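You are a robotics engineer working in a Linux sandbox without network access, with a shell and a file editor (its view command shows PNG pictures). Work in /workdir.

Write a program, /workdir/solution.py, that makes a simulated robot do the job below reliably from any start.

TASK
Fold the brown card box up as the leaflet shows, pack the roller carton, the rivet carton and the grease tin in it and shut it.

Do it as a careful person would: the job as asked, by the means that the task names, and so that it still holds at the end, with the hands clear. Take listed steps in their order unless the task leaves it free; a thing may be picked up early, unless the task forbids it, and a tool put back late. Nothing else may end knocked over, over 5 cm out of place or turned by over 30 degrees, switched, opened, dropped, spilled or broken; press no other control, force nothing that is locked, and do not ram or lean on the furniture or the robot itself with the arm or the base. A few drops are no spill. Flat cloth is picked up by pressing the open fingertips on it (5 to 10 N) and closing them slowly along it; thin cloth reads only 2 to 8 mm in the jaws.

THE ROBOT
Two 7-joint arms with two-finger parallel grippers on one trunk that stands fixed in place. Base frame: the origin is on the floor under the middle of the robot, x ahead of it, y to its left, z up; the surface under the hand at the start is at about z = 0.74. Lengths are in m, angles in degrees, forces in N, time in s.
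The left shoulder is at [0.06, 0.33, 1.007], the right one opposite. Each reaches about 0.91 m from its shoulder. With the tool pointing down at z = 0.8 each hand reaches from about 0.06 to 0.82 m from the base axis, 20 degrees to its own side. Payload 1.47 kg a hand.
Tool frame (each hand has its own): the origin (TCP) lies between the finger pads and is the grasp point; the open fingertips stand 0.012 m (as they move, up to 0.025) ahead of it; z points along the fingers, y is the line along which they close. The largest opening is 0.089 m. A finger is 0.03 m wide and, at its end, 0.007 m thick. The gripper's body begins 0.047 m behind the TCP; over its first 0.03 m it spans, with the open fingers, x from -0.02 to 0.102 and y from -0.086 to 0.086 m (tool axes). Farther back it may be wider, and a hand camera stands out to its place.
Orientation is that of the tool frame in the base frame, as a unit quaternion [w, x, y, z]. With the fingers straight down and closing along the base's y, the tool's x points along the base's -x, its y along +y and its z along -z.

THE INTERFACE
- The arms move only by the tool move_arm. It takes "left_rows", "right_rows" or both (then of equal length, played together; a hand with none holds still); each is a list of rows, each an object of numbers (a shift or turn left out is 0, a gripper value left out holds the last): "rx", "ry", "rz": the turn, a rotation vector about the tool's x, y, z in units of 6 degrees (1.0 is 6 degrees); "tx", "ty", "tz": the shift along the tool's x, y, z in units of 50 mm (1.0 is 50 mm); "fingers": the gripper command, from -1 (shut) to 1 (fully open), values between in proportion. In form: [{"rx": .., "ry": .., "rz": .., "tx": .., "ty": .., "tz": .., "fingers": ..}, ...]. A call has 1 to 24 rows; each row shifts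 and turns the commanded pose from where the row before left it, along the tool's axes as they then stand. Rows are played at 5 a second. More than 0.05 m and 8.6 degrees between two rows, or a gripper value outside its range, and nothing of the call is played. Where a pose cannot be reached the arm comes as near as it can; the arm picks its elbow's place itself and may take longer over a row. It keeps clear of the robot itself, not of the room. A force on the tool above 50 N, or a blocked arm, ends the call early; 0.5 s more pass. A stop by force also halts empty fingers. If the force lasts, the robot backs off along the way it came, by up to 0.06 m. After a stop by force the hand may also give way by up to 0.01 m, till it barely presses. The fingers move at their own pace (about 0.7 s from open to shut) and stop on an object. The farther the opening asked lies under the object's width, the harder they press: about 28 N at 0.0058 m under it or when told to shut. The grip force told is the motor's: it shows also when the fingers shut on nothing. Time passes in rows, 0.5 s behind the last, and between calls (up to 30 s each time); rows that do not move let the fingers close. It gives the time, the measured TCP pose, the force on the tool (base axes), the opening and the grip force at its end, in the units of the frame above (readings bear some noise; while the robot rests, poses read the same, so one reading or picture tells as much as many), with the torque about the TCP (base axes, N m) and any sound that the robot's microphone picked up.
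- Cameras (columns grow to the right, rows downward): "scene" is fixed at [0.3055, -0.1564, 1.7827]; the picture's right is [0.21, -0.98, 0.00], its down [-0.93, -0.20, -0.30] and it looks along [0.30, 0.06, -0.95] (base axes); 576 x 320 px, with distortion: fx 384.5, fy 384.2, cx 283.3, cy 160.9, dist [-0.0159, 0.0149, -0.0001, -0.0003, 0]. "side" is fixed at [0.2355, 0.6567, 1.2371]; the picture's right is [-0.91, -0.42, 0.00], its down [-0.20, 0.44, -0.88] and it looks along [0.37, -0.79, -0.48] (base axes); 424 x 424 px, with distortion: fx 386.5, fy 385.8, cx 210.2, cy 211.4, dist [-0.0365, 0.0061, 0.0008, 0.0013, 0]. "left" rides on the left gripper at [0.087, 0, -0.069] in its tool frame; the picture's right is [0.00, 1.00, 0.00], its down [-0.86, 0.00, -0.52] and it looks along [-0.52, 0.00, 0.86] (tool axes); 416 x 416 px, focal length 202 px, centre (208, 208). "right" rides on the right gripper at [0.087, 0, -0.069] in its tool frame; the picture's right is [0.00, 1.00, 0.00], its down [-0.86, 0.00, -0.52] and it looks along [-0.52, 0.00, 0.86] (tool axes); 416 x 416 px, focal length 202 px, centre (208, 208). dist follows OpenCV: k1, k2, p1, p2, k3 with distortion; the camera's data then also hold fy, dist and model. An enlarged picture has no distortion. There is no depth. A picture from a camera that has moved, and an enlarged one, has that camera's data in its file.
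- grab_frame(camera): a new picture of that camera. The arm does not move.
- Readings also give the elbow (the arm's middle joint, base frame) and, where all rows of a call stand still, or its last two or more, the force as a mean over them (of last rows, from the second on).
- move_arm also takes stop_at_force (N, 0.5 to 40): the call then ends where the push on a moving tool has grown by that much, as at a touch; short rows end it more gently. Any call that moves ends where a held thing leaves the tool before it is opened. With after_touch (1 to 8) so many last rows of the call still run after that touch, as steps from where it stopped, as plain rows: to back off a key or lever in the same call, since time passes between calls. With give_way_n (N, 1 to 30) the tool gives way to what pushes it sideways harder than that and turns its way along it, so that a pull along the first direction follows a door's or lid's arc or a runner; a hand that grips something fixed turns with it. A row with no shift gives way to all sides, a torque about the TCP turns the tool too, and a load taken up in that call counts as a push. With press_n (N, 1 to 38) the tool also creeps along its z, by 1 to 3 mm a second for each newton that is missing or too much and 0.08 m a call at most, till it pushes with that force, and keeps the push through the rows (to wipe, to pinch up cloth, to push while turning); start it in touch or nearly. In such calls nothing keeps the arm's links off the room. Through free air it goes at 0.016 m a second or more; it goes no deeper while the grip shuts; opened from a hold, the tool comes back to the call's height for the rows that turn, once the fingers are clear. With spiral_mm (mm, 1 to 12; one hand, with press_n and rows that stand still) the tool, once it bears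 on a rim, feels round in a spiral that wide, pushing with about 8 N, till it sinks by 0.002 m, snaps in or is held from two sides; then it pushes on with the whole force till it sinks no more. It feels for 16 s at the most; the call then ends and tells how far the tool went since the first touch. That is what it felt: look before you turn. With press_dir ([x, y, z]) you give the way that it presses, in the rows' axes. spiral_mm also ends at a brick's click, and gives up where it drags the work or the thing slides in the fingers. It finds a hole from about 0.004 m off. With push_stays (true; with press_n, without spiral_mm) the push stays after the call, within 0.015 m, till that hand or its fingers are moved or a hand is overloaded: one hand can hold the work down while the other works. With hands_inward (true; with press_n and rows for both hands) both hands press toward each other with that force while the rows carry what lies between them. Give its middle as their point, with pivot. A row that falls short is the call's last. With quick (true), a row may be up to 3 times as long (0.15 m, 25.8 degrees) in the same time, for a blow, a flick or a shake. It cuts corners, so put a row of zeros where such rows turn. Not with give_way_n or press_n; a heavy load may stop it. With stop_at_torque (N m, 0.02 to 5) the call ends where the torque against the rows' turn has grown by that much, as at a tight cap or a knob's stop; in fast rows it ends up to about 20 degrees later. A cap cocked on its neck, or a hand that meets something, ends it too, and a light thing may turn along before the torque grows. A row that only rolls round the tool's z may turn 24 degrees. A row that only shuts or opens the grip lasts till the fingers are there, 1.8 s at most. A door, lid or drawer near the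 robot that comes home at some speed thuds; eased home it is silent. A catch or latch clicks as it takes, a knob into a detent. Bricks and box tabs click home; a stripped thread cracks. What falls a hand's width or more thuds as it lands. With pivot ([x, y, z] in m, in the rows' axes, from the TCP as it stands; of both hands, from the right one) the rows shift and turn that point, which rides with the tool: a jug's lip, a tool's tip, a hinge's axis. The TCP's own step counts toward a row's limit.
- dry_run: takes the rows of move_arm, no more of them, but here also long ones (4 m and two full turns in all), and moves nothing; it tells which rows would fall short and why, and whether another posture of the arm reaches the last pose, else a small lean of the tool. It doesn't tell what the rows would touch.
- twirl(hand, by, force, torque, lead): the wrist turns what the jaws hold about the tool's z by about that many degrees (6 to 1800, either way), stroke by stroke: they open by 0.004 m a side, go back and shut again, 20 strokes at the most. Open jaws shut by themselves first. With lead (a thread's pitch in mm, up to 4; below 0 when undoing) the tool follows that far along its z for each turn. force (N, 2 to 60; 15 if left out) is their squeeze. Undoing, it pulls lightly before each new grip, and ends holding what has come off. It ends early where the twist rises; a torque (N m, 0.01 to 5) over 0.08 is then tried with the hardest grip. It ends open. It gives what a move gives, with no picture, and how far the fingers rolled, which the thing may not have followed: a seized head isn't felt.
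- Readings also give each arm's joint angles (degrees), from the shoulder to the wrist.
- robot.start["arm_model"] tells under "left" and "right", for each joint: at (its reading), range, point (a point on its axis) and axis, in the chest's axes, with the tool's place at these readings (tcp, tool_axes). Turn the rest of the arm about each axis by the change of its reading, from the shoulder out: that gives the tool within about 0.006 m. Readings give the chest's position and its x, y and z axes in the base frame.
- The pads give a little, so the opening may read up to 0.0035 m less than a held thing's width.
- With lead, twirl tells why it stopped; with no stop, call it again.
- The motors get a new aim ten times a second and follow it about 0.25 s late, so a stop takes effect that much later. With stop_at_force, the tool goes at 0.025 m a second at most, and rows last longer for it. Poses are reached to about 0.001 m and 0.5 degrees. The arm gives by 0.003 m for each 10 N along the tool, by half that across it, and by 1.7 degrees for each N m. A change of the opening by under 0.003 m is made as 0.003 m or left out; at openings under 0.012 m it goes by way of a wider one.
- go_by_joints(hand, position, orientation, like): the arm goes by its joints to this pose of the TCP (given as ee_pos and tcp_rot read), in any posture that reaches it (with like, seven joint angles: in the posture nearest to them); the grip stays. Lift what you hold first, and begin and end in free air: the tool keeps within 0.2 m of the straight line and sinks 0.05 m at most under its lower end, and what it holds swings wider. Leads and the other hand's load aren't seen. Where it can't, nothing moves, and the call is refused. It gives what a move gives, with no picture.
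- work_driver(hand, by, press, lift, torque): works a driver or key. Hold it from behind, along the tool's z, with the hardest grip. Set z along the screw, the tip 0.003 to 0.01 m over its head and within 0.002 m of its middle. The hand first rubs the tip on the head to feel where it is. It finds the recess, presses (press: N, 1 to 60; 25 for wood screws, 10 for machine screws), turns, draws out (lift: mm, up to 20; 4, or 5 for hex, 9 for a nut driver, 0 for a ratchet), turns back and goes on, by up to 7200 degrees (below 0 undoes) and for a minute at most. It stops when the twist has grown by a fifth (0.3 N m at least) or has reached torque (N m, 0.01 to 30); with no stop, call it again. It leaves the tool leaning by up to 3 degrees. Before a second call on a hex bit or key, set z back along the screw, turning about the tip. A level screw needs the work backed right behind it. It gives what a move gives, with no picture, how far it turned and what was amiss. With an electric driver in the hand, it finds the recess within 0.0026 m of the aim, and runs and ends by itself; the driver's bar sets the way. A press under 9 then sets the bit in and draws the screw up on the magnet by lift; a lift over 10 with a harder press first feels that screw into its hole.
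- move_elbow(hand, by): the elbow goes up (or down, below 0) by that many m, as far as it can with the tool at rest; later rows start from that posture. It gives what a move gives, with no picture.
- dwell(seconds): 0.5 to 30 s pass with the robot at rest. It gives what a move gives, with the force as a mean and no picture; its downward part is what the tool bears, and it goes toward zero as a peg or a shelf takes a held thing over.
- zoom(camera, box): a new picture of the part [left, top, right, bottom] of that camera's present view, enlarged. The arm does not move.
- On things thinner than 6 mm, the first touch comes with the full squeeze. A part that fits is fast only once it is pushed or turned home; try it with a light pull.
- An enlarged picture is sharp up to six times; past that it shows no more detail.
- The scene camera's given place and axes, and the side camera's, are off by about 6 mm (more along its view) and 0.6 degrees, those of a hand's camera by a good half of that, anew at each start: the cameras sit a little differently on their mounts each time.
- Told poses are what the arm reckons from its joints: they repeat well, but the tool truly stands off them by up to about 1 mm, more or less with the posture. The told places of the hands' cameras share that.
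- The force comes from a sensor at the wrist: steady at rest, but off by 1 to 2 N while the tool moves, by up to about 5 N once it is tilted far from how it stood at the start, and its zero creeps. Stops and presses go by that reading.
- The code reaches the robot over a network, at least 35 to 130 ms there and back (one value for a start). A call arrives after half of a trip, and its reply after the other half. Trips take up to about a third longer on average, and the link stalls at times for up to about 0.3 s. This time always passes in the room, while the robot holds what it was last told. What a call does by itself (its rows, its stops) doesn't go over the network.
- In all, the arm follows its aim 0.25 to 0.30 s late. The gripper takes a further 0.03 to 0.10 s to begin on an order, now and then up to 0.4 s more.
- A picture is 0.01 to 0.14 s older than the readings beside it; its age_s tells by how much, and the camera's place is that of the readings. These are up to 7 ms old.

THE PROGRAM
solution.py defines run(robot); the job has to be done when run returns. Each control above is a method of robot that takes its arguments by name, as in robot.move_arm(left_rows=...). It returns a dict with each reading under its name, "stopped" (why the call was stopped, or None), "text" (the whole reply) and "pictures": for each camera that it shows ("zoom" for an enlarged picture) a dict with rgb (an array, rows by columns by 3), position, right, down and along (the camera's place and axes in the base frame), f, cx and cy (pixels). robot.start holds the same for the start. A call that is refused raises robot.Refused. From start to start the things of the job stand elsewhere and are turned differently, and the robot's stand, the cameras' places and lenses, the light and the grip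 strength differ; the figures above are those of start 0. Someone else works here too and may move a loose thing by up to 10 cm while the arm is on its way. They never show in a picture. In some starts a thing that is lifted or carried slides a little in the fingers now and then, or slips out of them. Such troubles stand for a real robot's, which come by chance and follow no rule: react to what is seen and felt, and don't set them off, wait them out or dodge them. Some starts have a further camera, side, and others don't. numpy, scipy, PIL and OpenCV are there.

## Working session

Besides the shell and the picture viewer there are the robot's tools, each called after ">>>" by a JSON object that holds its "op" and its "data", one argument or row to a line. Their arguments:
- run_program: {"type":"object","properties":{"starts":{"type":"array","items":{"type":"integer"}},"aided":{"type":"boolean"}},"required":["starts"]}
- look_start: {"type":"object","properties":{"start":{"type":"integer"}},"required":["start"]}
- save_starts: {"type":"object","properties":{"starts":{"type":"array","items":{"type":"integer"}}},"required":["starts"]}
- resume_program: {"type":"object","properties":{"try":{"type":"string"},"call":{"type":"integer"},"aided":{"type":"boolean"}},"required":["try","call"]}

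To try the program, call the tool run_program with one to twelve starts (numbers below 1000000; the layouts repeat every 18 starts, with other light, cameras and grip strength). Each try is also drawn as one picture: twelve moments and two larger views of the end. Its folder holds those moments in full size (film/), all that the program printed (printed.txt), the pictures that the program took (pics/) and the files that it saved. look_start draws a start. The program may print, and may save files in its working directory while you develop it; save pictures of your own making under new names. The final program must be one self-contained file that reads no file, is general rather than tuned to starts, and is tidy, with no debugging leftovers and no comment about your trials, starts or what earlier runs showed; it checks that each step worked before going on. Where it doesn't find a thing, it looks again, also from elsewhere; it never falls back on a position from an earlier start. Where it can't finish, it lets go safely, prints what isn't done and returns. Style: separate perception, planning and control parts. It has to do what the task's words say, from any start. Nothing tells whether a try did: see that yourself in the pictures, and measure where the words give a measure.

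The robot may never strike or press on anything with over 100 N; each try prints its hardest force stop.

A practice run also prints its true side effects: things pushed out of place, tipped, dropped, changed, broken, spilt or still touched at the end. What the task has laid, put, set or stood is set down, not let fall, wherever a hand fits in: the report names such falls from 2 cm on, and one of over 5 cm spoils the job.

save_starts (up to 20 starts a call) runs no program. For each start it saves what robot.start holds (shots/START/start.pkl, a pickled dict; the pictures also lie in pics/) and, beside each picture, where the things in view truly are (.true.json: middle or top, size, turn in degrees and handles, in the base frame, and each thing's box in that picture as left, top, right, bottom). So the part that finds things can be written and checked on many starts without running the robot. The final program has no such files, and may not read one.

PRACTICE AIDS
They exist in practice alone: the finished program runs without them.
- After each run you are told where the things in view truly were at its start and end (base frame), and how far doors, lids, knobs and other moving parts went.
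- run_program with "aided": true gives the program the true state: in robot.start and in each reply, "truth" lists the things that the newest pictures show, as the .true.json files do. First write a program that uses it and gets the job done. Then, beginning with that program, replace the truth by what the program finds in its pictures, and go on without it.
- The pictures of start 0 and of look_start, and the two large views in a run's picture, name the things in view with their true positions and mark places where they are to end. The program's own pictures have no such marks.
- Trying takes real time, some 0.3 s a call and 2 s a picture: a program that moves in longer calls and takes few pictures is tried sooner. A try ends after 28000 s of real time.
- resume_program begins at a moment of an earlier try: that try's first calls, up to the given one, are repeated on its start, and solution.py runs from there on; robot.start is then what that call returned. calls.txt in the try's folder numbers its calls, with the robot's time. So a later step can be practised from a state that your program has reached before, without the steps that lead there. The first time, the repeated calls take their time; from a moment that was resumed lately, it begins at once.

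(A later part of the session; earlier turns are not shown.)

```bash
cd /workdir; cat skills.py
```

```text
def behind(root, out, angle, length, R, shape, clear=0, depth=13):
    along = np.cross(out, Z)
    spoke, outside = out * cosd(angle) + Z * sind(angle), out * sind(angle) - Z * cosd(angle)
    face, up = root + 1.5 * outside, R.apply(-Z)
    up = unit(up - along * (up @ along))
    if up @ outside < 0 and angle < 200:
        flank = unit(out - up * (out @ up))
        tip = face + spoke * length - up * (depth + (shape @ up).min()) - flank * (shape @ flank).min()
    else:
        tip = face + spoke * (length - depth) - shape[np.argmin(shape @ outside)]
        tip -= along * ((tip - root) @ along)
    tip += out * clear
    tip[2] = max(tip[2], 2 - shape[:, 2].min())
    return tip


class Job:
    def __init__(self, robot):
        self.robot, self.arms = robot, Arms(robot, dev_start(robot))
        dev_truth(robot.start); dev_peek(self); self.locate()

    def locate(self):
        self.box = dev_frame()

    def go(self, hand, tips, R, width=0.0, across=0.0, **options):
        return self.arms.move({hand: [self.box.pose(p, R, width, across) for p in tips]}, **options)

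    def at(self, hand, across=0.0):
        return self.box.local(self.arms.tip(hand, across))

    def felt(self, hand):
        return self.box.R.inv().apply(self.arms.force(hand))

    def rise(self, hand, height=110):
        gap = height - self.at(hand)[2]
        if gap > 2:
            self.arms.shift(hand, Z * gap / 1000)

    def hover(self, hand, x, y, R, width=0.0, across=0.0, height=110):
        self.rise(hand, height)
        self.arms.travel(hand, *self.box.pose((x, y, height), R, width, across))

    def park(self, hand, y=200):
        self.rise(hand, 130)
        self.arms.move({hand: [(self.box.pose((0, y * SIGN[hand], 150), DOWN)[0], self.arms.aim[hand][1], None)]})

    def touch_down(self, hand, x, y, R, z, beyond=8):
        z -= lowest(R)
        self.go(hand, [(x, y, z + 7)], R)
        return self.go(hand, [(x, y, z - beyond)], R, stop_at_force=2.5, step=2)

    def bear(self, hand, force):
        self.arms.shift(hand, -self.arms.give(hand, self.box.R.apply(force)), step=5)

    def hold(self, hand, x, y, R, down, against=(0, 0), top=3):
        self.hover(hand, x, y, R)
        if not self.touch_down(hand, x, y, R, top): raise Trouble('felt nothing')
        self.bear(hand, vec(*against, down)); self.locate(); dev_log(self, 'hold', hand)

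    def let_go(self, hand):
        p, R = self.arms.pose(hand)
        self.arms.move({hand: [(p + Z * 0.002, self.arms.aim[hand][1], None)]}, step=8)
        self.rise(hand)

    def reach_edge(self, hand, edge, out, R):
        R = leant(R, -out, 3)
        x, y, _ = edge + out * 14
        self.hover(hand, x, y, R)
        return self.touch_down(hand, x, y, R, 0, 4)

    def lift_edge(self, hand, out, radius, push, on_table, stages=(0, 20, 40, 55)):
        if on_table:
            self.bear(hand, 5 * Z + 2 * out)
        else:
            self.arms.shift(hand, Z * 0.002)
        self.arms.shift(hand, self.box.R.apply(-out) * 0.007, step=3)
        spoke = lambda a: out * cosd(a) + Z * sind(a)
        def pressing(path, angle):
            way = self.arms.aim[hand][1].inv().apply(self.box.R.apply(-spoke(angle)))
            self.arms.move({hand: path}, press_n=push, press_dir=[float(a) for a in way])
        pressing([self.arms.aim[hand] + (None,)] * 4, 0); dev_log(self, ' pre', hand, OTHER[hand])
        for a0, a1 in zip(stages, stages[1:]):
            p, aim = self.arms.aim[hand]
            n = min(24, int(np.radians(a1 - a0) * radius / 1.2) + 1)
            pressing([(p + self.box.R.apply(spoke(a) - spoke(a0)) * radius / 1000, aim, None) for a in np.linspace(a0, a1, n + 1)[1:]], a0 * 1.1)
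            self.locate(); dev_log(self, ' lift%d' % a1, hand, OTHER[hand])
            if self.felt(hand) @ spoke(a1) < 0.3 * push: raise Trouble('slipped')
        self.arms.shift(hand, self.box.R.apply(out * 0.7 * radius + Z * 5) / 1000, step=8)
        self.arms.sync(hand); self.locate(); dev_log(self, 'lifted')

    def sweep(self, hand, hinge, out, length, lean_at, first, last, wait=0, exact=False):
        def pose(angle, clear=0):
            R = lean_at(angle)
            return self.box.pose(behind(hinge + 1.5 * Z, out, angle, length, R, R.apply(FINGERS), clear, np.interp(angle, [90, 135], [25, 14])), R)
        p, R, w = pose(first, 8)
        self.arms.move({hand: [(p + Z * 0.03, R, w), (p, R, w)]}, step=20)
        self.arms.move({hand: [pose(a) for a in np.linspace(first + 8, last, int((last - first) / 7) + 1)]}, step=8)
        dev_log(self, 'swept', hand)
        for _ in range(3 * exact):
            self.arms.wait(2)
            self.arms.shift(hand, 0.9 * (pose(last)[0] - self.arms.pose(hand)[0])); dev_log(self, ' more', hand)
        if wait:
            self.arms.wait(wait); dev_log(self, ' held', hand)
        end = min(65, last * 0.4)
        back = [pose(a) for a in np.linspace(last, end, 7)[1:]] + [pose(end, 8)]
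        self.arms.move({hand: back + [(back[-1][0] + Z * 0.06,) + back[-1][1:]]}, step=20)
        self.locate(); dev_log(self, 'rest')

    def drag(self, goal):
        spots = {'left': (0, 40), 'right': (0, -200)}
        R = {'left': tool(-90, Y, 15), 'right': tool(90, -Y, 5)}
        for h in spots:
            self.hover(h, *spots[h], R[h])
        for h in spots:
            self.touch_down(h, *spots[h], R[h], 3)
        z = {h: self.at(h)[2] - 6 for h in spots}
        end = Frame(*(self.box.origin + (goal.origin - self.box.origin) * 1.3)[:2], self.box.yaw + (goal.yaw - self.box.yaw) * 1.3)
        self.arms.move({h: [self.box.pose((*spots[h], z[h]), R[h])] + [end.pose((*spots[h], z[h]), R[h])] for h in spots}, step=5)
        dev_log(self, 'dragged', *spots)
        self.arms.move({h: [end.pose((*spots[h], 10), R[h]), end.pose((*spots[h], 110), R[h])] for h in spots})
        self.locate(); dev_log(self, 'up')

    def fold_side(self, sx):
        hand, holder, y = 'right', 'left', -25
        R, out = tool(90, -Y, 10), sx * X
        hinge = vec(sx * 86.6, y, 0)
        self.park(holder, 130)
        on_table = self.reach_edge(hand, hinge + 53 * out, out, R)
        self.hold(holder, -12 * sx, y + 6, tool(-90, Y, 25), 28, (-8 * sx, 0))
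        self.lift_edge(hand, out, 53, 14, on_table)
        self.sweep(hand, hinge, out, 53, lambda a: tool(90, -Y, np.interp(a, [60, 110], [10, 22])), 20, 154, wait=7, exact=True)
        self.let_go(holder); self.locate()

    def fold_ear(self, hand, sx, sy, R, last=153, r=44, first=-32, wait=6):
        shape = R.apply(FINGERS)
        def tip(a, clear=0, up=0):
            spoke, outside = vec(-sx * sind(a), sy * cosd(a), 0), vec(sx * cosd(a), sy * sind(a), 0)
            touch = shape[np.argmin(shape @ outside)]
            return vec(sx * 86.6, sy * 88.3, 7 + up - lowest(R)) + spoke * r + outside * (1.5 + clear) - touch * [1, 1, 0]
        self.hover(hand, *tip(first, 9)[:2], R, height=85)
        self.go(hand, [tip(first, 9)], R, step=20)
        self.go(hand, [tip(a) for a in np.linspace(first, last, 21)], R, step=15); dev_log(self, 'ear', hand)
        self.arms.wait(wait)
        self.go(hand, [tip(a) for a in np.linspace(last, 80, 7)[1:]] + [tip(80, 6), tip(80, 6, 75)], R, step=20); dev_log(self, 'rest')

    def square_side(self, hand, sx, y, R):
        self.hover(hand, sx * 120, y, R, height=85)
        self.go(hand, [(sx * 120, y, 35)], R, step=20)
        self.go(hand, [(sx * 99.8, y, 35)], R, step=6); dev_log(self, 'square', hand)
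        self.go(hand, [(sx * 112, y, 35), (sx * 112, y, 85)], R, step=15); dev_log(self, 'rest')

    def fold_ears(self, hand):
        sy, holder = SIGN[hand], OTHER[hand]
        self.park(hand, 160)
        self.hold(holder, 0, -sy * 45, tool(90 * sy, -Y * sy, 22), 14)
        for sx in (1, -1):
            self.fold_ear(hand, sx, sy, tool(180, Y * sy, 13))
        if sy < 0:
            for sx in (-1, 1):
                self.square_side(hand, sx, sy * 50, tool(-90 * sy))
        self.park(hand, 160); self.let_go(holder); self.locate()

    def raise_front(self, x=46):
        hand, holder = 'left', 'right'
        R = tool(180)
        self.park(holder, 130)
        on_table = self.reach_edge(hand, vec(x, 203.8, 0), Y, R)
        self.hold(holder, x * 0.3, -40, tool(90, -Y, 25), 28, (0, -8))
        self.lift_edge(hand, Y, 62, 9, on_table, (0, 15, 30, 42, 58))
        self.raise_wall()

    def raise_wall(self, last=160):
        hand, R = 'left', tool(180)
        self.sweep(hand, vec(0, 144.6, 0), Y, 56, lambda a: R, 18, last, wait=8)
        dev_peek(self, at=(0, 90, 30), half=0.13)
        def pose(wall, width, back=0):
            R = tool(180, -Y, 4 + 0.55 * wall)
            return self.box.pose(vec(0, 91.7 + 53.5 * cosd(wall), 1.5 + 53.5 * sind(wall)) + R.apply(-Z) * (28 + back), R, width)
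        self.rise(hand, 95)
        self.arms.move({hand: [pose(0, 40, 70), pose(0, 40)]}, step=20)
        self.arms.move({hand: [pose(0, w) for w in (30, 20, 10, 0, 0, 0)]}); dev_log(self, 'grip w%.1f' % self.arms.width(hand), hand)
        for part in ((6, 12, 18, 24), (32, 40, 48)):
            self.arms.move({hand: [pose(a, 0) for a in part]}, step=4); dev_log(self, 'wall%d' % part[-1], hand)
        self.arms.wait(4)
        self.arms.move({hand: [pose(38, 0), pose(27, 0)] + [pose(27, w) for w in (15, 30, 40, 40)]}, step=6)
        self.arms.move({hand: [pose(27, 40, 50)]}, step=20)
        dev_peek(self, at=(0, 90, 30), half=0.13); dev_log(self, 'raised', hand)

    def roll_front(self):
        hand = 'left'
        finger = FINGERS.copy(); finger[:, 1] = np.minimum(finger[:, 1], 0)
        R = tool(180, Y, 28)
        def pose(wall, clear=0, up=0):
            return self.box.pose(behind(vec(0, 91.7, 1.5), Y, wall, 56, R, R.apply(finger), clear, 15) + Z * up, R, OPEN, -OPEN / 2)
        self.rise(hand, 120)
        self.arms.travel(hand, *pose(18, 10, 95))
        self.arms.move({hand: [pose(18, 10)]}, step=20)
        for part in ((25, 35, 45, 55), (65, 75, 82, 88.5)):
            self.arms.move({hand: [pose(a) for a in part]}, step=6); dev_log(self, 'wall', hand)
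        dev_peek(self, at=(0, 70, 50), half=0.13)
        def jaws(lean, width, z):
            return self.box.pose((0, 93.9, z), tool(180, Y, lean), width, -width / 2)
        for part in ([(28, w, 42) for w in (80, 70, 60, 52, 46, 42, 42)], [(20, 42, 39), (12, 42, 35)], [(5, 41, 28), (0, 38, 22)], [(0, w, 18) for w in (34, 29, 24, 19, 14)], [(0, 10, 18)] * 3):
            self.arms.move({hand: [jaws(*a) for a in part]}, step=5); dev_log(self, 'jaws%d,%d w%.1f' % (*part[-1][:2], self.arms.width(hand)), hand)
            dev_peek(self, at=(0, 70, 50), half=0.13)
        self.arms.shift(hand, 0 * Z, 0); dev_log(self, 'pinch w%.1f' % self.arms.width(hand), hand)
        self.arms.shift(hand, 0 * Z, 30); self.rise(hand); dev_peek(self, at=(0, 70, 50), half=0.13); dev_log(self, 'front', hand)

    def fold_wing(self, sx, last=168):
        hand, holder, y = 'right', 'left', -250
        R, out = tool(90, -Y, 10), sx * X
        hinge = vec(sx * 82, y, 0)
        self.park(holder, -100)
        on_table = self.reach_edge(hand, hinge + 43.5 * out, out, R)
        self.hold(holder, -15 * sx, y + 6, tool(-90, Y, 25), 28, (-8 * sx, 0))
        self.lift_edge(hand, out, 43.5, 15, on_table)
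        self.sweep(hand, hinge, out, 43.5, lambda a: tool(90, -Y, np.interp(a, [60, 110], [10, 22])), 20, last, wait=9)
        self.let_go(holder); self.locate()

    def fold_flap(self, last=131):
        hand, holder, R = 'right', 'left', tool(180)
        self.park(holder, -100)
        on_table = self.reach_edge(hand, vec(0, -361.7, 0), -Y, R)
        self.hold(holder, 0, -190, tool(-90, Y, 25), 28, (0, 8))
        self.lift_edge(hand, -Y, 44, 15, on_table)
        self.sweep(hand, vec(0, -317.5, 0), -Y, 44, lambda a: R, 20, last, wait=9)
        self.let_go(holder); self.locate()

    def lid_pose(self, angle, clear=0):
        R = tool(90, -Y, np.interp(angle, [25, 80], [25, 12]))
        root, length = (vec(0, -91.7, 1.5), 225.8) if angle < 90 else (vec(0, -91.7, 54.4), 172.9)
        return self.box.pose(behind(root, -Y, angle, length, R, R.apply(FINGERS), clear, np.interp(angle, [110, 150], [25, 60])), R)

    def raise_back(self):
        hand, holder = 'right', 'left'
        self.park(hand, 300)
        self.hold(holder, -32, 34, tool(-90, Y, 22), 9, top=20)
        def pose(wall, width, back=0):
            R = tool(180, Y, -12 + 0.85 * wall)
            return self.box.pose(vec(0, -91.7 - 225.8 * cosd(wall), 1.5 + 225.8 * sind(wall)) + R.apply(-Z) * (18 + back), R, width)
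        self.arms.travel(hand, *pose(0, 40, 75))
        self.arms.move({hand: [pose(0, 40)]}, step=20)
        self.arms.move({hand: [pose(0, w) for w in (30, 20, 10, 0, 0, 0)]}); dev_log(self, 'grip w%.1f' % self.arms.width(hand), hand)
        self.arms.move({hand: [pose(a, 0) for a in (3, 6, 9, 12, 16, 20, 24, 30, 36, 42, 48, 55)]}, step=10); dev_log(self, 'wall', hand)
        self.arms.wait(4)
        self.arms.move({hand: [pose(a, 0) for a in (45, 35, 25, 16)] + [pose(16, w) for w in (15, 30, 40, 40)]}, step=15)
        self.arms.move({hand: [pose(16, 40, 55)]}, step=20)
        dev_peek(self, 'scene', at=(0, -120, 60), half=0.24); dev_log(self, 'raised', hand)
        pose = self.lid_pose
        p, R, _ = pose(7, 28)
        self.arms.travel(hand, p + self.box.R.apply(vec(0, 0, 0.14)), R, 0)
        self.arms.move({hand: [pose(7, 28), pose(7)]}, step=20); dev_log(self, 'under', hand)
        for part in ((14, 22, 30, 40, 50), (60, 70, 80, 90, 98, 106, 112)):
            self.arms.move({hand: [pose(a) for a in part]}, step=12); dev_peek(self, 'scene', at=(0, -60, 90), half=0.24); dev_log(self, 'lid%d' % part[-1], hand)
        self.arms.wait(4)

    def shut(self):
        hand, guide, pose = 'right', 'left', self.lid_pose
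        R = tool(-90, Y, 22)
        corner = R.apply(FINGERS)[:, 1].min()
        def face(y, z):
            return self.box.pose((0, y - corner, z - lowest(R)), R)
        p, _ = self.arms.pose(guide)
        self.arms.move({guide: [(p + Z * 0.002, self.arms.aim[guide][1], None), face(45, 70), face(104, 70), face(104, 35), face(94, 35)]}, step=12)
        self.locate(); dev_log(self, 'stop', hand, guide)
        for part in ((120, 128, 136), (144, 152, 159)):
            self.arms.move({hand: [pose(a) for a in part]}, step=8); dev_peek(self, at=(0, 0, 50), half=0.16); dev_log(self, 'lid%d' % part[-1], hand, guide)
        self.arms.move({guide: [face(101, 35), face(101, 60), face(77, 60)]}, step=6); dev_peek(self, at=(0, 0, 50), half=0.16); dev_log(self, 'tuck', hand, guide)
        self.arms.move({hand: [pose(a) for a in (163, 166, 169)]}, step=4); dev_peek(self, at=(0, 0, 50), half=0.16); dev_log(self, 'in', hand, guide)
        self.arms.move({guide: [face(110, 62), face(170, 110)]}, step=12)
        for part in ((173, 177), (179, 181)):
            stop = self.arms.move({hand: [pose(a) for a in part]}, step=3, stop_at_force=8); dev_peek(self, at=(0, 0, 50), half=0.16); dev_log(self, 'lid%d' % part[-1], hand)
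        self.arms.wait(12); dev_log(self, 'held', hand)
        self.arms.shift(hand, Z * 0.06, step=5); self.arms.wait(10); dev_peek(self, at=(0, 0, 50), half=0.16); dev_log(self, 'end', hand)

    def pack(self, hand, name, width, height, spot):
        t = TRUTH[name]
        yaw = self.box.yaw if 'tin' in name else self.box.yaw + wrap(t['yaw'] - self.box.yaw, 180)
        item = Frame(*t['centre'][:2], yaw)
        for lean in (0, 5, 10, 15, 20):
            R = tool(180, -X, lean)
            if self.arms.chains[hand].posture(*item.pose((0, 0, 90), R, width)[:2])[1] < 0.5 and self.arms.chains[hand].posture(*item.pose((0, 0, 90), R, width)[:2])[0][3] > 45: break
        z = 4 - lowest(R)
        self.rise(hand)
        self.arms.travel(hand, *item.pose((0, 0, 100), R, width + 26))
        self.arms.move({hand: [item.pose((0, 0, z), R, width + 26)]}, step=20)
        self.arms.move({hand: [item.pose((0, 0, z), R, width)[:2] + (w,) for w in (width + 12, width, 0, 0, 0)]}); dev_log(self, 'grip %d w%.1f' % (lean, self.arms.width(hand)), hand)
        self.arms.move({hand: [item.pose((0, 0, z + 72), R, width)[:2] + (None,)]}, step=15, carrying=True); self.arms.wait(0.5); dev_log(self, 'up', hand)
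        self.arms.move({hand: [self.box.pose((*spot, z + h), R, width)[:2] + (None,) for h in (72, 12)]}, step=15, carrying=True)
        self.arms.move({hand: [self.box.pose((*spot, z - 2), R, width)[:2] + (None,)]}, step=2, carrying=True, stop_at_force=2.5); dev_log(self, 'down', hand)
        self.arms.shift(hand, 0 * Z, width + 8); self.rise(hand); self.locate(); dev_log(self, 'packed', hand)
```

View /workdir/start0/pics/000_scene.png

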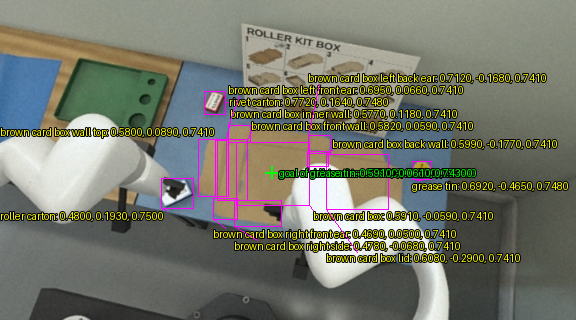

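```bash
cd /workdir; cat lay.py; python3 lay.py 2>&1 | head -60; cat ctl.py | sed -n 1,60p; ls runs | tail -20; cat mont.py; cat v/t2.py
```

```text
from show import *
EDGE=[.425,.425,.425,.475,.475,.425,.375,.375,.325,.375,.325,.475,.425,.325,.325,.375,.425,.425]
RIGHT=[-.54,-.54,-.49,-.44,-.44,-.44,-.39,-.49,-.44,-.54,-.49,-.59,-.59,-.59,-.49,-.44,-.44,-.44]
def rect(c,sx,sy,yaw):
    a=np.radians(yaw);R=np.array([[np.cos(a),-np.sin(a)],[np.sin(a),np.cos(a)]]); return np.array([[1,1],[1,-1],[-1,-1],[-1,1]])*[sx/2,sy/2]@R.T+c[:2]
H=[(83,201),(87,147),(128,147),(139.6,128),(139.6,-128),(128,-147),(85,-147),(125.5,-201),(125.5,-295),(82,-315),(66,-362)]
OUT=np.array(H+[(-x,y) for x,y in H[::-1]])/1000
if __name__=='__main__':
  tiles=[]
  for n in range(18):
    T=things(n); im=np.full((260,440,3),255,np.uint8)
    f=lambda P:np.stack([(0.55-P[:,1])*360,(0.97-P[:,0])*360],1).astype(np.int32)
    cv2.polylines(im,[f(np.array([[EDGE[n],RIGHT[n]],[EDGE[n]+.48,RIGHT[n]],[EDGE[n]+.48,RIGHT[n]+.84],[EDGE[n],RIGHT[n]+.84]]))],True,(200,150,0),1)
    b=T['brown card box']; a=np.radians(b['yaw']+180);R=np.array([[np.cos(a),-np.sin(a)],[np.sin(a),np.cos(a)]])
    cv2.polylines(im,[f(OUT@R.T+b['centre'][:2])],True,(50,100,160),1)
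    cv2.polylines(im,[f(OUT+[min(EDGE[n]+.095,.545),b['centre'][1]])],True,(0,200,0),1)
    s=''
    for k,col in(('roller carton',(255,0,0)),('rivet carton',(0,0,255)),('grease tin',(0,180,220)),('leaflet',(0,0,0))):
        if k in T:
            t=T[k]; sz=t.get('size',[.42,.02]); 
            if k=='leaflet': sz=[.42,.12]
            cv2.polylines(im,[f(rect(np.array(t['centre']),sz[0],sz[1],t['yaw']))],True,col,1); s+=' %s %.0f %.0f'%(k[:3],(t['centre'][0]-EDGE[n])*1000,(t['centre'][1]-RIGHT[n])*1000)
    print(n,'box %.0f %.0f'%((b['centre'][0]-EDGE[n])*1000,(b['centre'][1]-RIGHT[n])*1000),s)
    for y in(.33,-.33): cv2.circle(im,tuple(map(int,f(np.array([[.06,y]]))[0])),int(.71*360),(200,200,200),1)
    cv2.putText(im,str(n),(5,25),0,.8,(0,0,255),2); tiles.append(im)
  tiles+=[tiles[0]*0]*2
  cv2.imwrite('v/a.png',np.vstack([np.hstack(tiles[i:i+4]) for i in range(0,20,4)]))
0 box 166 481  rol 55 733 riv 347 704 gre 267 75
1 box 138 514  rol 146 781 riv 43 786 gre 320 59
2 box 161 478  rol 129 807 riv 286 743 gre 129 67 lea 400 459
3 box 178 470  rol 112 814 riv 283 710 gre 122 50
4 box 141 447  rol 236 771 riv 82 723 gre 160 65
5 box 172 557  rol 328 770 riv 232 806 gre 315 88
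6 box 147 533  rol 81 831 riv 189 803 gre 293 160 lea 409 415
7 box 173 477  rol 170 763 riv 319 756 gre 82 50
8 box 174 469  rol 87 766 riv 285 759 gre 243 73
9 box 180 504  rol 78 747 riv 291 751 gre 129 42
10 box 127 456  rol 59 703 riv 220 724 gre 168 59
11 box 164 462  rol 272 757 riv 88 737 gre 106 31
12 box 189 505  rol 175 755 riv 344 726 gre 80 66
13 box 157 481  rol 56 709 riv 310 711 gre 76 28
14 box 141 470  rol 163 727 riv 279 701 gre 244 18
15 box 167 534  rol 380 698 riv 92 788 gre 127 108 lea 409 415
16 box 119 526  rol 69 822 riv 331 744 gre 127 68
17 box 139 514  rol 68 789 riv 252 822 gre 180 100
import re

import cv2
import numpy as np
from scipy.optimize import least_squares
from scipy.spatial.transform import Rotation as Rot

TABLE_Z = 0.74
X, Y, Z = np.eye(3)
DOWN = Rot.from_matrix(np.diag([-1., 1, -1]))
SHOULDER = {'left': np.array([0.06, 0.33, 1.007]), 'right': np.array([0.06, -0.33, 1.007])}
SIGN = {'left': 1, 'right': -1}
OTHER = {'left': 'right', 'right': 'left'}
OPEN = 88.9
FINGERS = np.array([(a * x, b * y, z) for x, y, z in ((12.5, 6, 0), (15.5, 6, -4), (8, 12.5, -10)) for a in (1, -1) for b in (1, -1)])


class Trouble(Exception):
    pass


def vec(*a):
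    return np.array(a, float)


def unit(a):
    return a / np.linalg.norm(a)


def sind(a):
    return np.sin(np.radians(a))


def cosd(a):
    return np.cos(np.radians(a))


def wrap(a, period=360):
    return (a + period / 2) % period - period / 2


def yawed(deg):
    return Rot.from_euler('z', deg, degrees=True)


def leant(R, way, deg):
    return Rot.from_rotvec(np.cross(Z, way) * np.radians(deg)) * R


def tool(yaw, way=X, deg=0):
    return leant(yawed(yaw) * DOWN, way, deg)


def tip_ahead(width):
    swing = 35.465 - (OPEN - width) / 2
    return np.sqrt(55 ** 2 - swing ** 2) - 29.9


def lowest(R):
    return R.apply(FINGERS)[:, 2].min()
031_start0
032_start0
033_start0
034_start0
035_start0
036_start0
037_start0
038_start0
039_start0
040_start0
041_start0
042_start0
043_start0
043_start10
043_start13
043_start15
043_start17
043_start23
043_start3
043_start6
import sys,cv2,numpy as np
def mont(files,out,cols,scale=1.0,label=True):
    ims=[cv2.imread(f) for f in files]
    ims=[cv2.resize(i,None,fx=scale,fy=scale,interpolation=cv2.INTER_CUBIC if scale>1 else cv2.INTER_AREA) for i in ims]
    h=max(i.shape[0] for i in ims);w=max(i.shape[1] for i in ims)
    rows=(len(ims)+cols-1)//cols
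    M=np.zeros((h*rows,w*cols,3),np.uint8)
    for k,i in enumerate(ims):
        if label: cv2.putText(i,files[k].split('/')[-1][:-4],(3,14),0,0.5,(0,0,255),1)
        M[k//cols*h:k//cols*h+i.shape[0],k%cols*w:k%cols*w+i.shape[1]]=i
    cv2.imwrite(out,M)
if __name__=='__main__':
    mont(sys.argv[4:],sys.argv[1],int(sys.argv[2]),float(sys.argv[3]))
import sys,time,glob,pickle; sys.path.insert(0,'.')
exec(open('src/1_base.py').read()+open('src/2_perception.py').read())
np.set_printoptions(precision=1,suppress=True,linewidth=200)
for f in sorted(glob.glob('runs/043*/d001_cal.pkl')):
    D=pickle.load(open(f,'rb')); T=D['truth']; b=T['brown card box']
    views=[View(h,p,np.zeros(8)) for h,p in D['pics']]
    box=search_box(views[:2],Box(550,0,0),300,45)
    fit,d=fit_box(views,box,{'x':50,'y':50,'yaw':20},True)
    tv=np.r_[np.array(b['centre'][:2])*1000,wrap(b['yaw']+180)]
    print(f[9:16],np.r_[fit.origin[:2],fit.yaw]-tv,vec(*d.values()),sum(v.verdict(fit) for v in views),views[0].mount,views[1].mount)
    s=''
    for v in views:
        g,_=fit_box([v],fit,{'x':50,'y':50,'yaw':20}); n,p,nn=v.edges(fit,2.5); r=np.sum((v.project(fit.marks()[n])-p)*nn,1)
        s+=' %s%.2f/%.2f'%(np.r_[g.origin[:2]-fit.origin[:2]],r.mean(),r.std())
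    print('    ',s)
    for k,it in ITEMS.items():
        s=''
        for v in views:
            sc,g=find_item(v,it,vec(600,0,0),600,2.5)
            if g: 
                e=np.r_[g.origin[:2]-np.array(T[k]['centre'][:2])*1000,0 if it.round else wrap(g.yaw-T[k]['yaw'],180)].round()
                s+=' %.2f%s'%(sc,e.astype(int) if abs(e).max()<20 else 'X')
        print('      ',k[:3],s)
```

View /workdir/v/a.png

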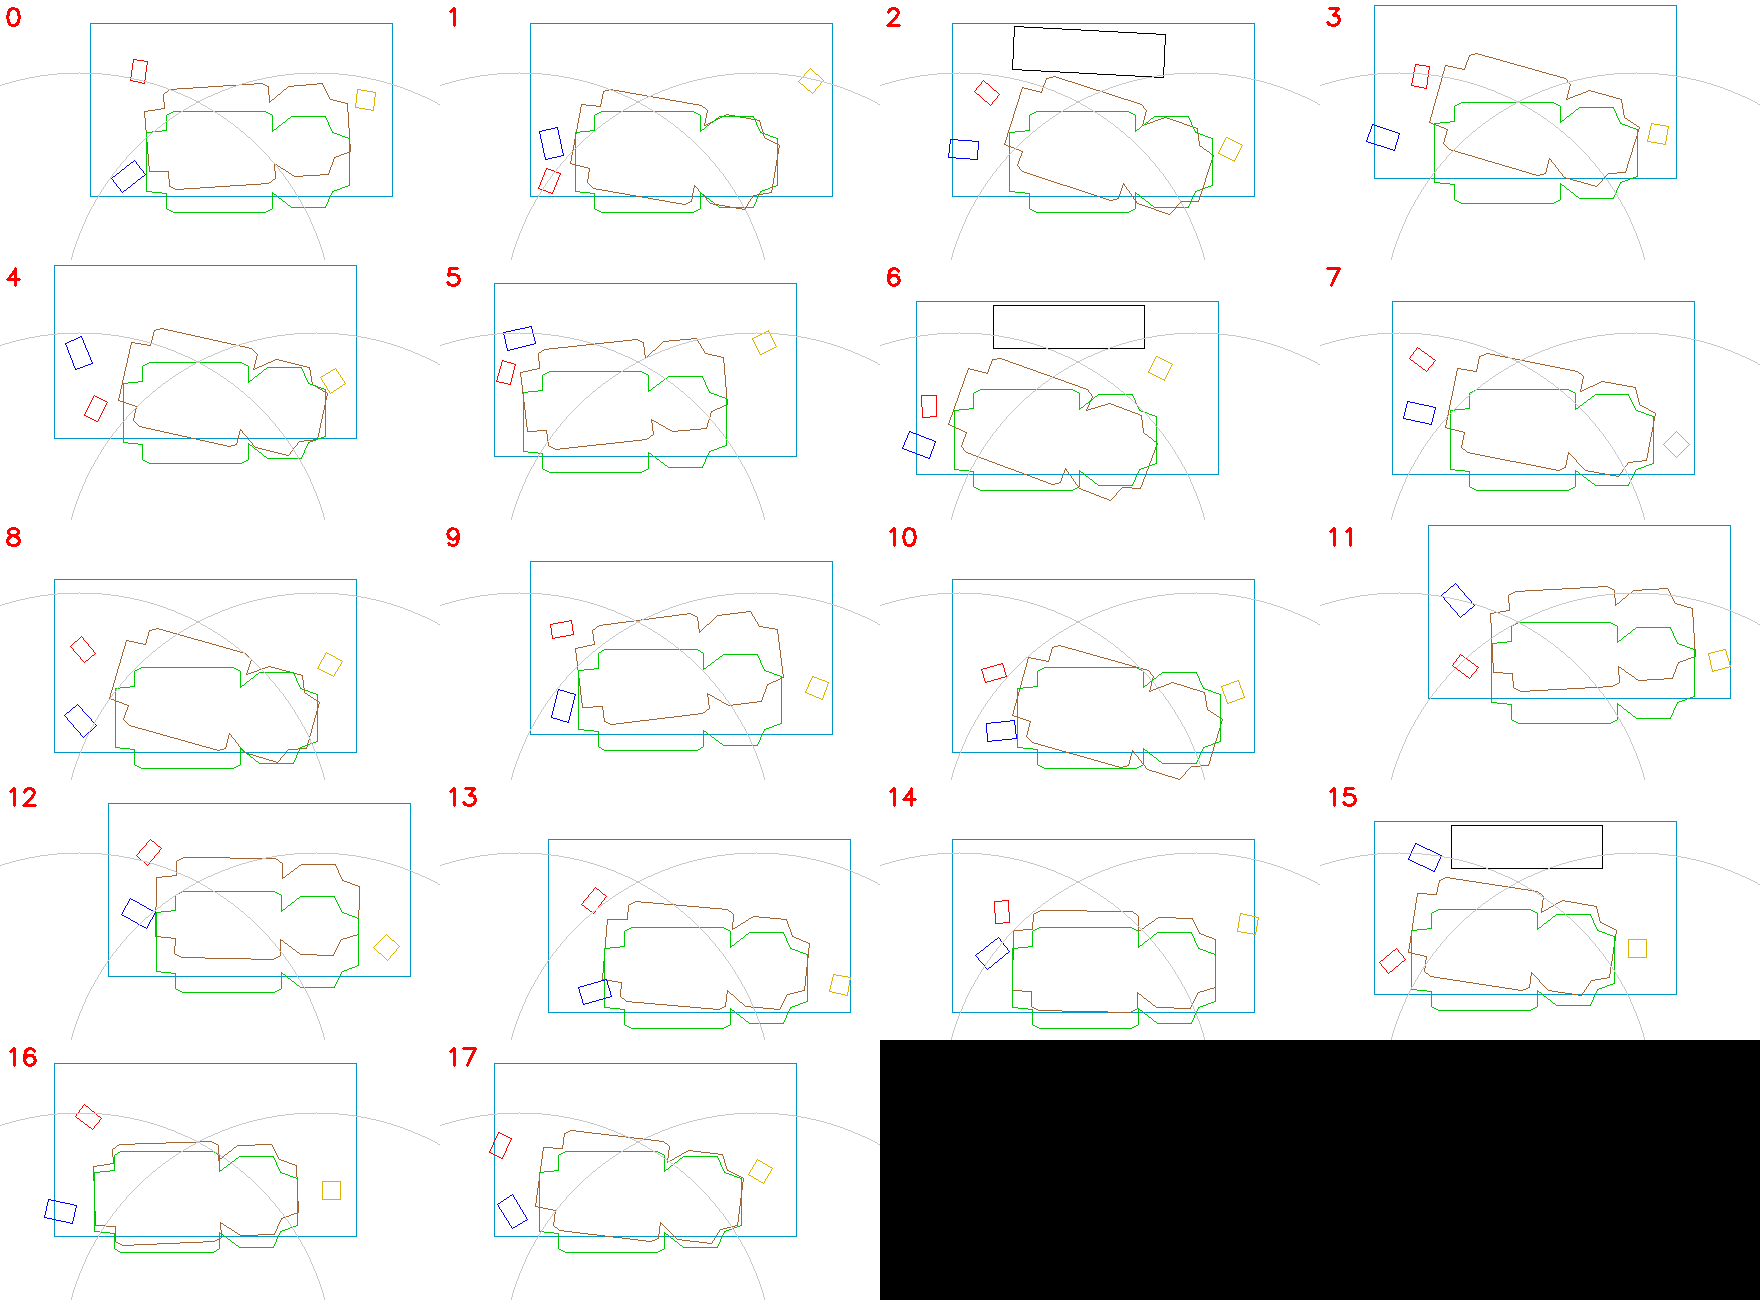

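```bash
cd /workdir; ls runs/037_start0 runs/042_start0; sed -n 1,80p runs/037_start0/printed.txt | cut -c1-200; cat old/exp* 2>/dev/null | head -40; ls old
```

```text
runs/037_start0:
calls.txt
film
film.png
joints.txt
pics
printed.txt
solution.py

runs/042_start0:
calls.txt
film
film.png
joints.txt
pics
printed.txt
solution.py
360.4 wait w21.3 l [ 1.1 83.6 20.8] F[ 1.7 -3.2  2.2] box 521 -77 1 y1 t0 near91 far91 nfe90 ffe90 nbe89 fbe90 fw89 wt96 iw65
364.0 wait w20.7 l [ 1.  83.8 20.9] F[ 1.8 -2.6  3.2] box 521 -76 1 y1 t0 near91 far91 nfe90 ffe90 nbe89 fbe90 fw89 wt95 iw66
367.6 wait w20.7 l [ 0.9 84.1 20.7] F[ 1.7 -2.6  2.6] box 521 -76 1 y1 t0 near91 far91 nfe90 ffe90 nbe89 fbe90 fw89 wt94 iw67
369.5 low w29.9 l [-1.2 82.   5.5] F[ 0.7 -2.   3.1] box 521 -76 1 y1 t0 near91 far91 nfe90 ffe90 nbe89 fbe90 fw89 wt97 iw62
370.6 w24 w27.5 l [-1.2 80.8  5.5] F[ 1.9 -7.1  1.8] box 521 -76 1 y1 t0 near91 far91 nfe90 ffe90 nbe89 fbe90 fw89 wt96 iw64
372.2 w19 w22.8 l [-1.1 84.4  6. ] F[ 0.7 -5.4  3. ] box 521 -75 1 y1 t0 near91 far91 nfe90 ffe90 nbe89 fbe90 fw89 wt85 iw80
373.8 w14 w16.8 l [-1.2 87.3  6.3] F[ 1.1 -5.5  2.1] box 521 -75 1 y1 t0 near91 far91 nfe90 ffe90 nbe89 fbe90 fw89 wt74 iw98
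   >> 375.4 heard: click, click
375.4 w9 w9.5 l [-1.2 91.3  5.5] F[ 0.6 -3.2  3.2] box 521 -74 1 y1 t0 near91 far91 nfe90 ffe90 nbe89 fbe90 fw90 wt83 iw97
377.0 pinch w9.2 l [-1.1 91.3  5.4] F[ 0.9 -3.3  3.2] box 521 -74 1 y1 t0 near91 far91 nfe90 ffe90 nbe89 fbe90 fw90 wt83 iw97
380.6 wait w9.2 l [-1.1 91.4  5.2] F[ 1.  -3.5  3. ] box 521 -74 1 y1 t0 near91 far91 nfe90 ffe90 nbe89 fbe90 fw90 wt83 iw97
383.7 front l [ -0.5  92.3 109. ] F[ 0.5  0.5 -0.1] box 521 -74 1 y1 t0 near91 far91 nfe90 ffe90 nbe89 fbe90 fw90 wt84 iw96
def run(robot):
    j=Job(robot); g=j.g; L=[]
    for h,x,y,R in(('left',0,0.02,tool(0,Y,25)),('left',-0.1,0.12,tool(0)),('left',0.05,0.1,tool(0,Y,10)),('right',0,-0.02,tool(0,-Y,25)),('right',-0.08,-0.25,tool(0)),('right',0.11,-0.05,tool(0,-Y,10))):
        j.frame()
        j.go(h,[(x,y,0.08),(x,y,0.014)],R); f0=g.force(h); t0=V(*g.r[h+'_ft_torque']); e0=g.cmd[h][0]-g.meas(h)[0]
        j.go(h,[(x,y,-0.005)],R,stop_at_force=3,step=0.002); p,Rc=g.cmd[h]
        sg=1 if h=='left' else -1; u=V(0.06,0.33*sg,0)-p; u[2]=0; u/=np.linalg.norm(u); v=np.cross(Z,u)
        for a,b,c in((0,0,6),(2,0,12),(4,0,14),(6,0,14),(4,3,14),(4,-3,14),(2,0,6)):
            g.move(**{h:[(p+(u*a+v*b-Z*c)/1000,Rc,None)]*2})
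            m,Rm=g.meas(h); L.append(dict(h=h,q=g.r[h+'_joint angles'],d=m-g.cmd[h][0],dr=(Rm*Rc.inv()).as_rotvec(),F=g.force(h)-f0,T=V(*g.r[h+'_ft_torque'])-t0,p=m,u=u))
        print(h,'elbow',g.r[h+'_elbow'],e0)
        g.move(**{h:[(p+Z*0.1,Rc,None)]}); g.look('side')
        if h=='left' and x==0.05: j.go(h,[(0,0.3,0.15)],tool(0))
    pickle.dump((L,robot.start['arm_model']),open('comp.pkl','wb'))
ctl042.py
exp.py
lib.py
skills042.py
stages.py
```

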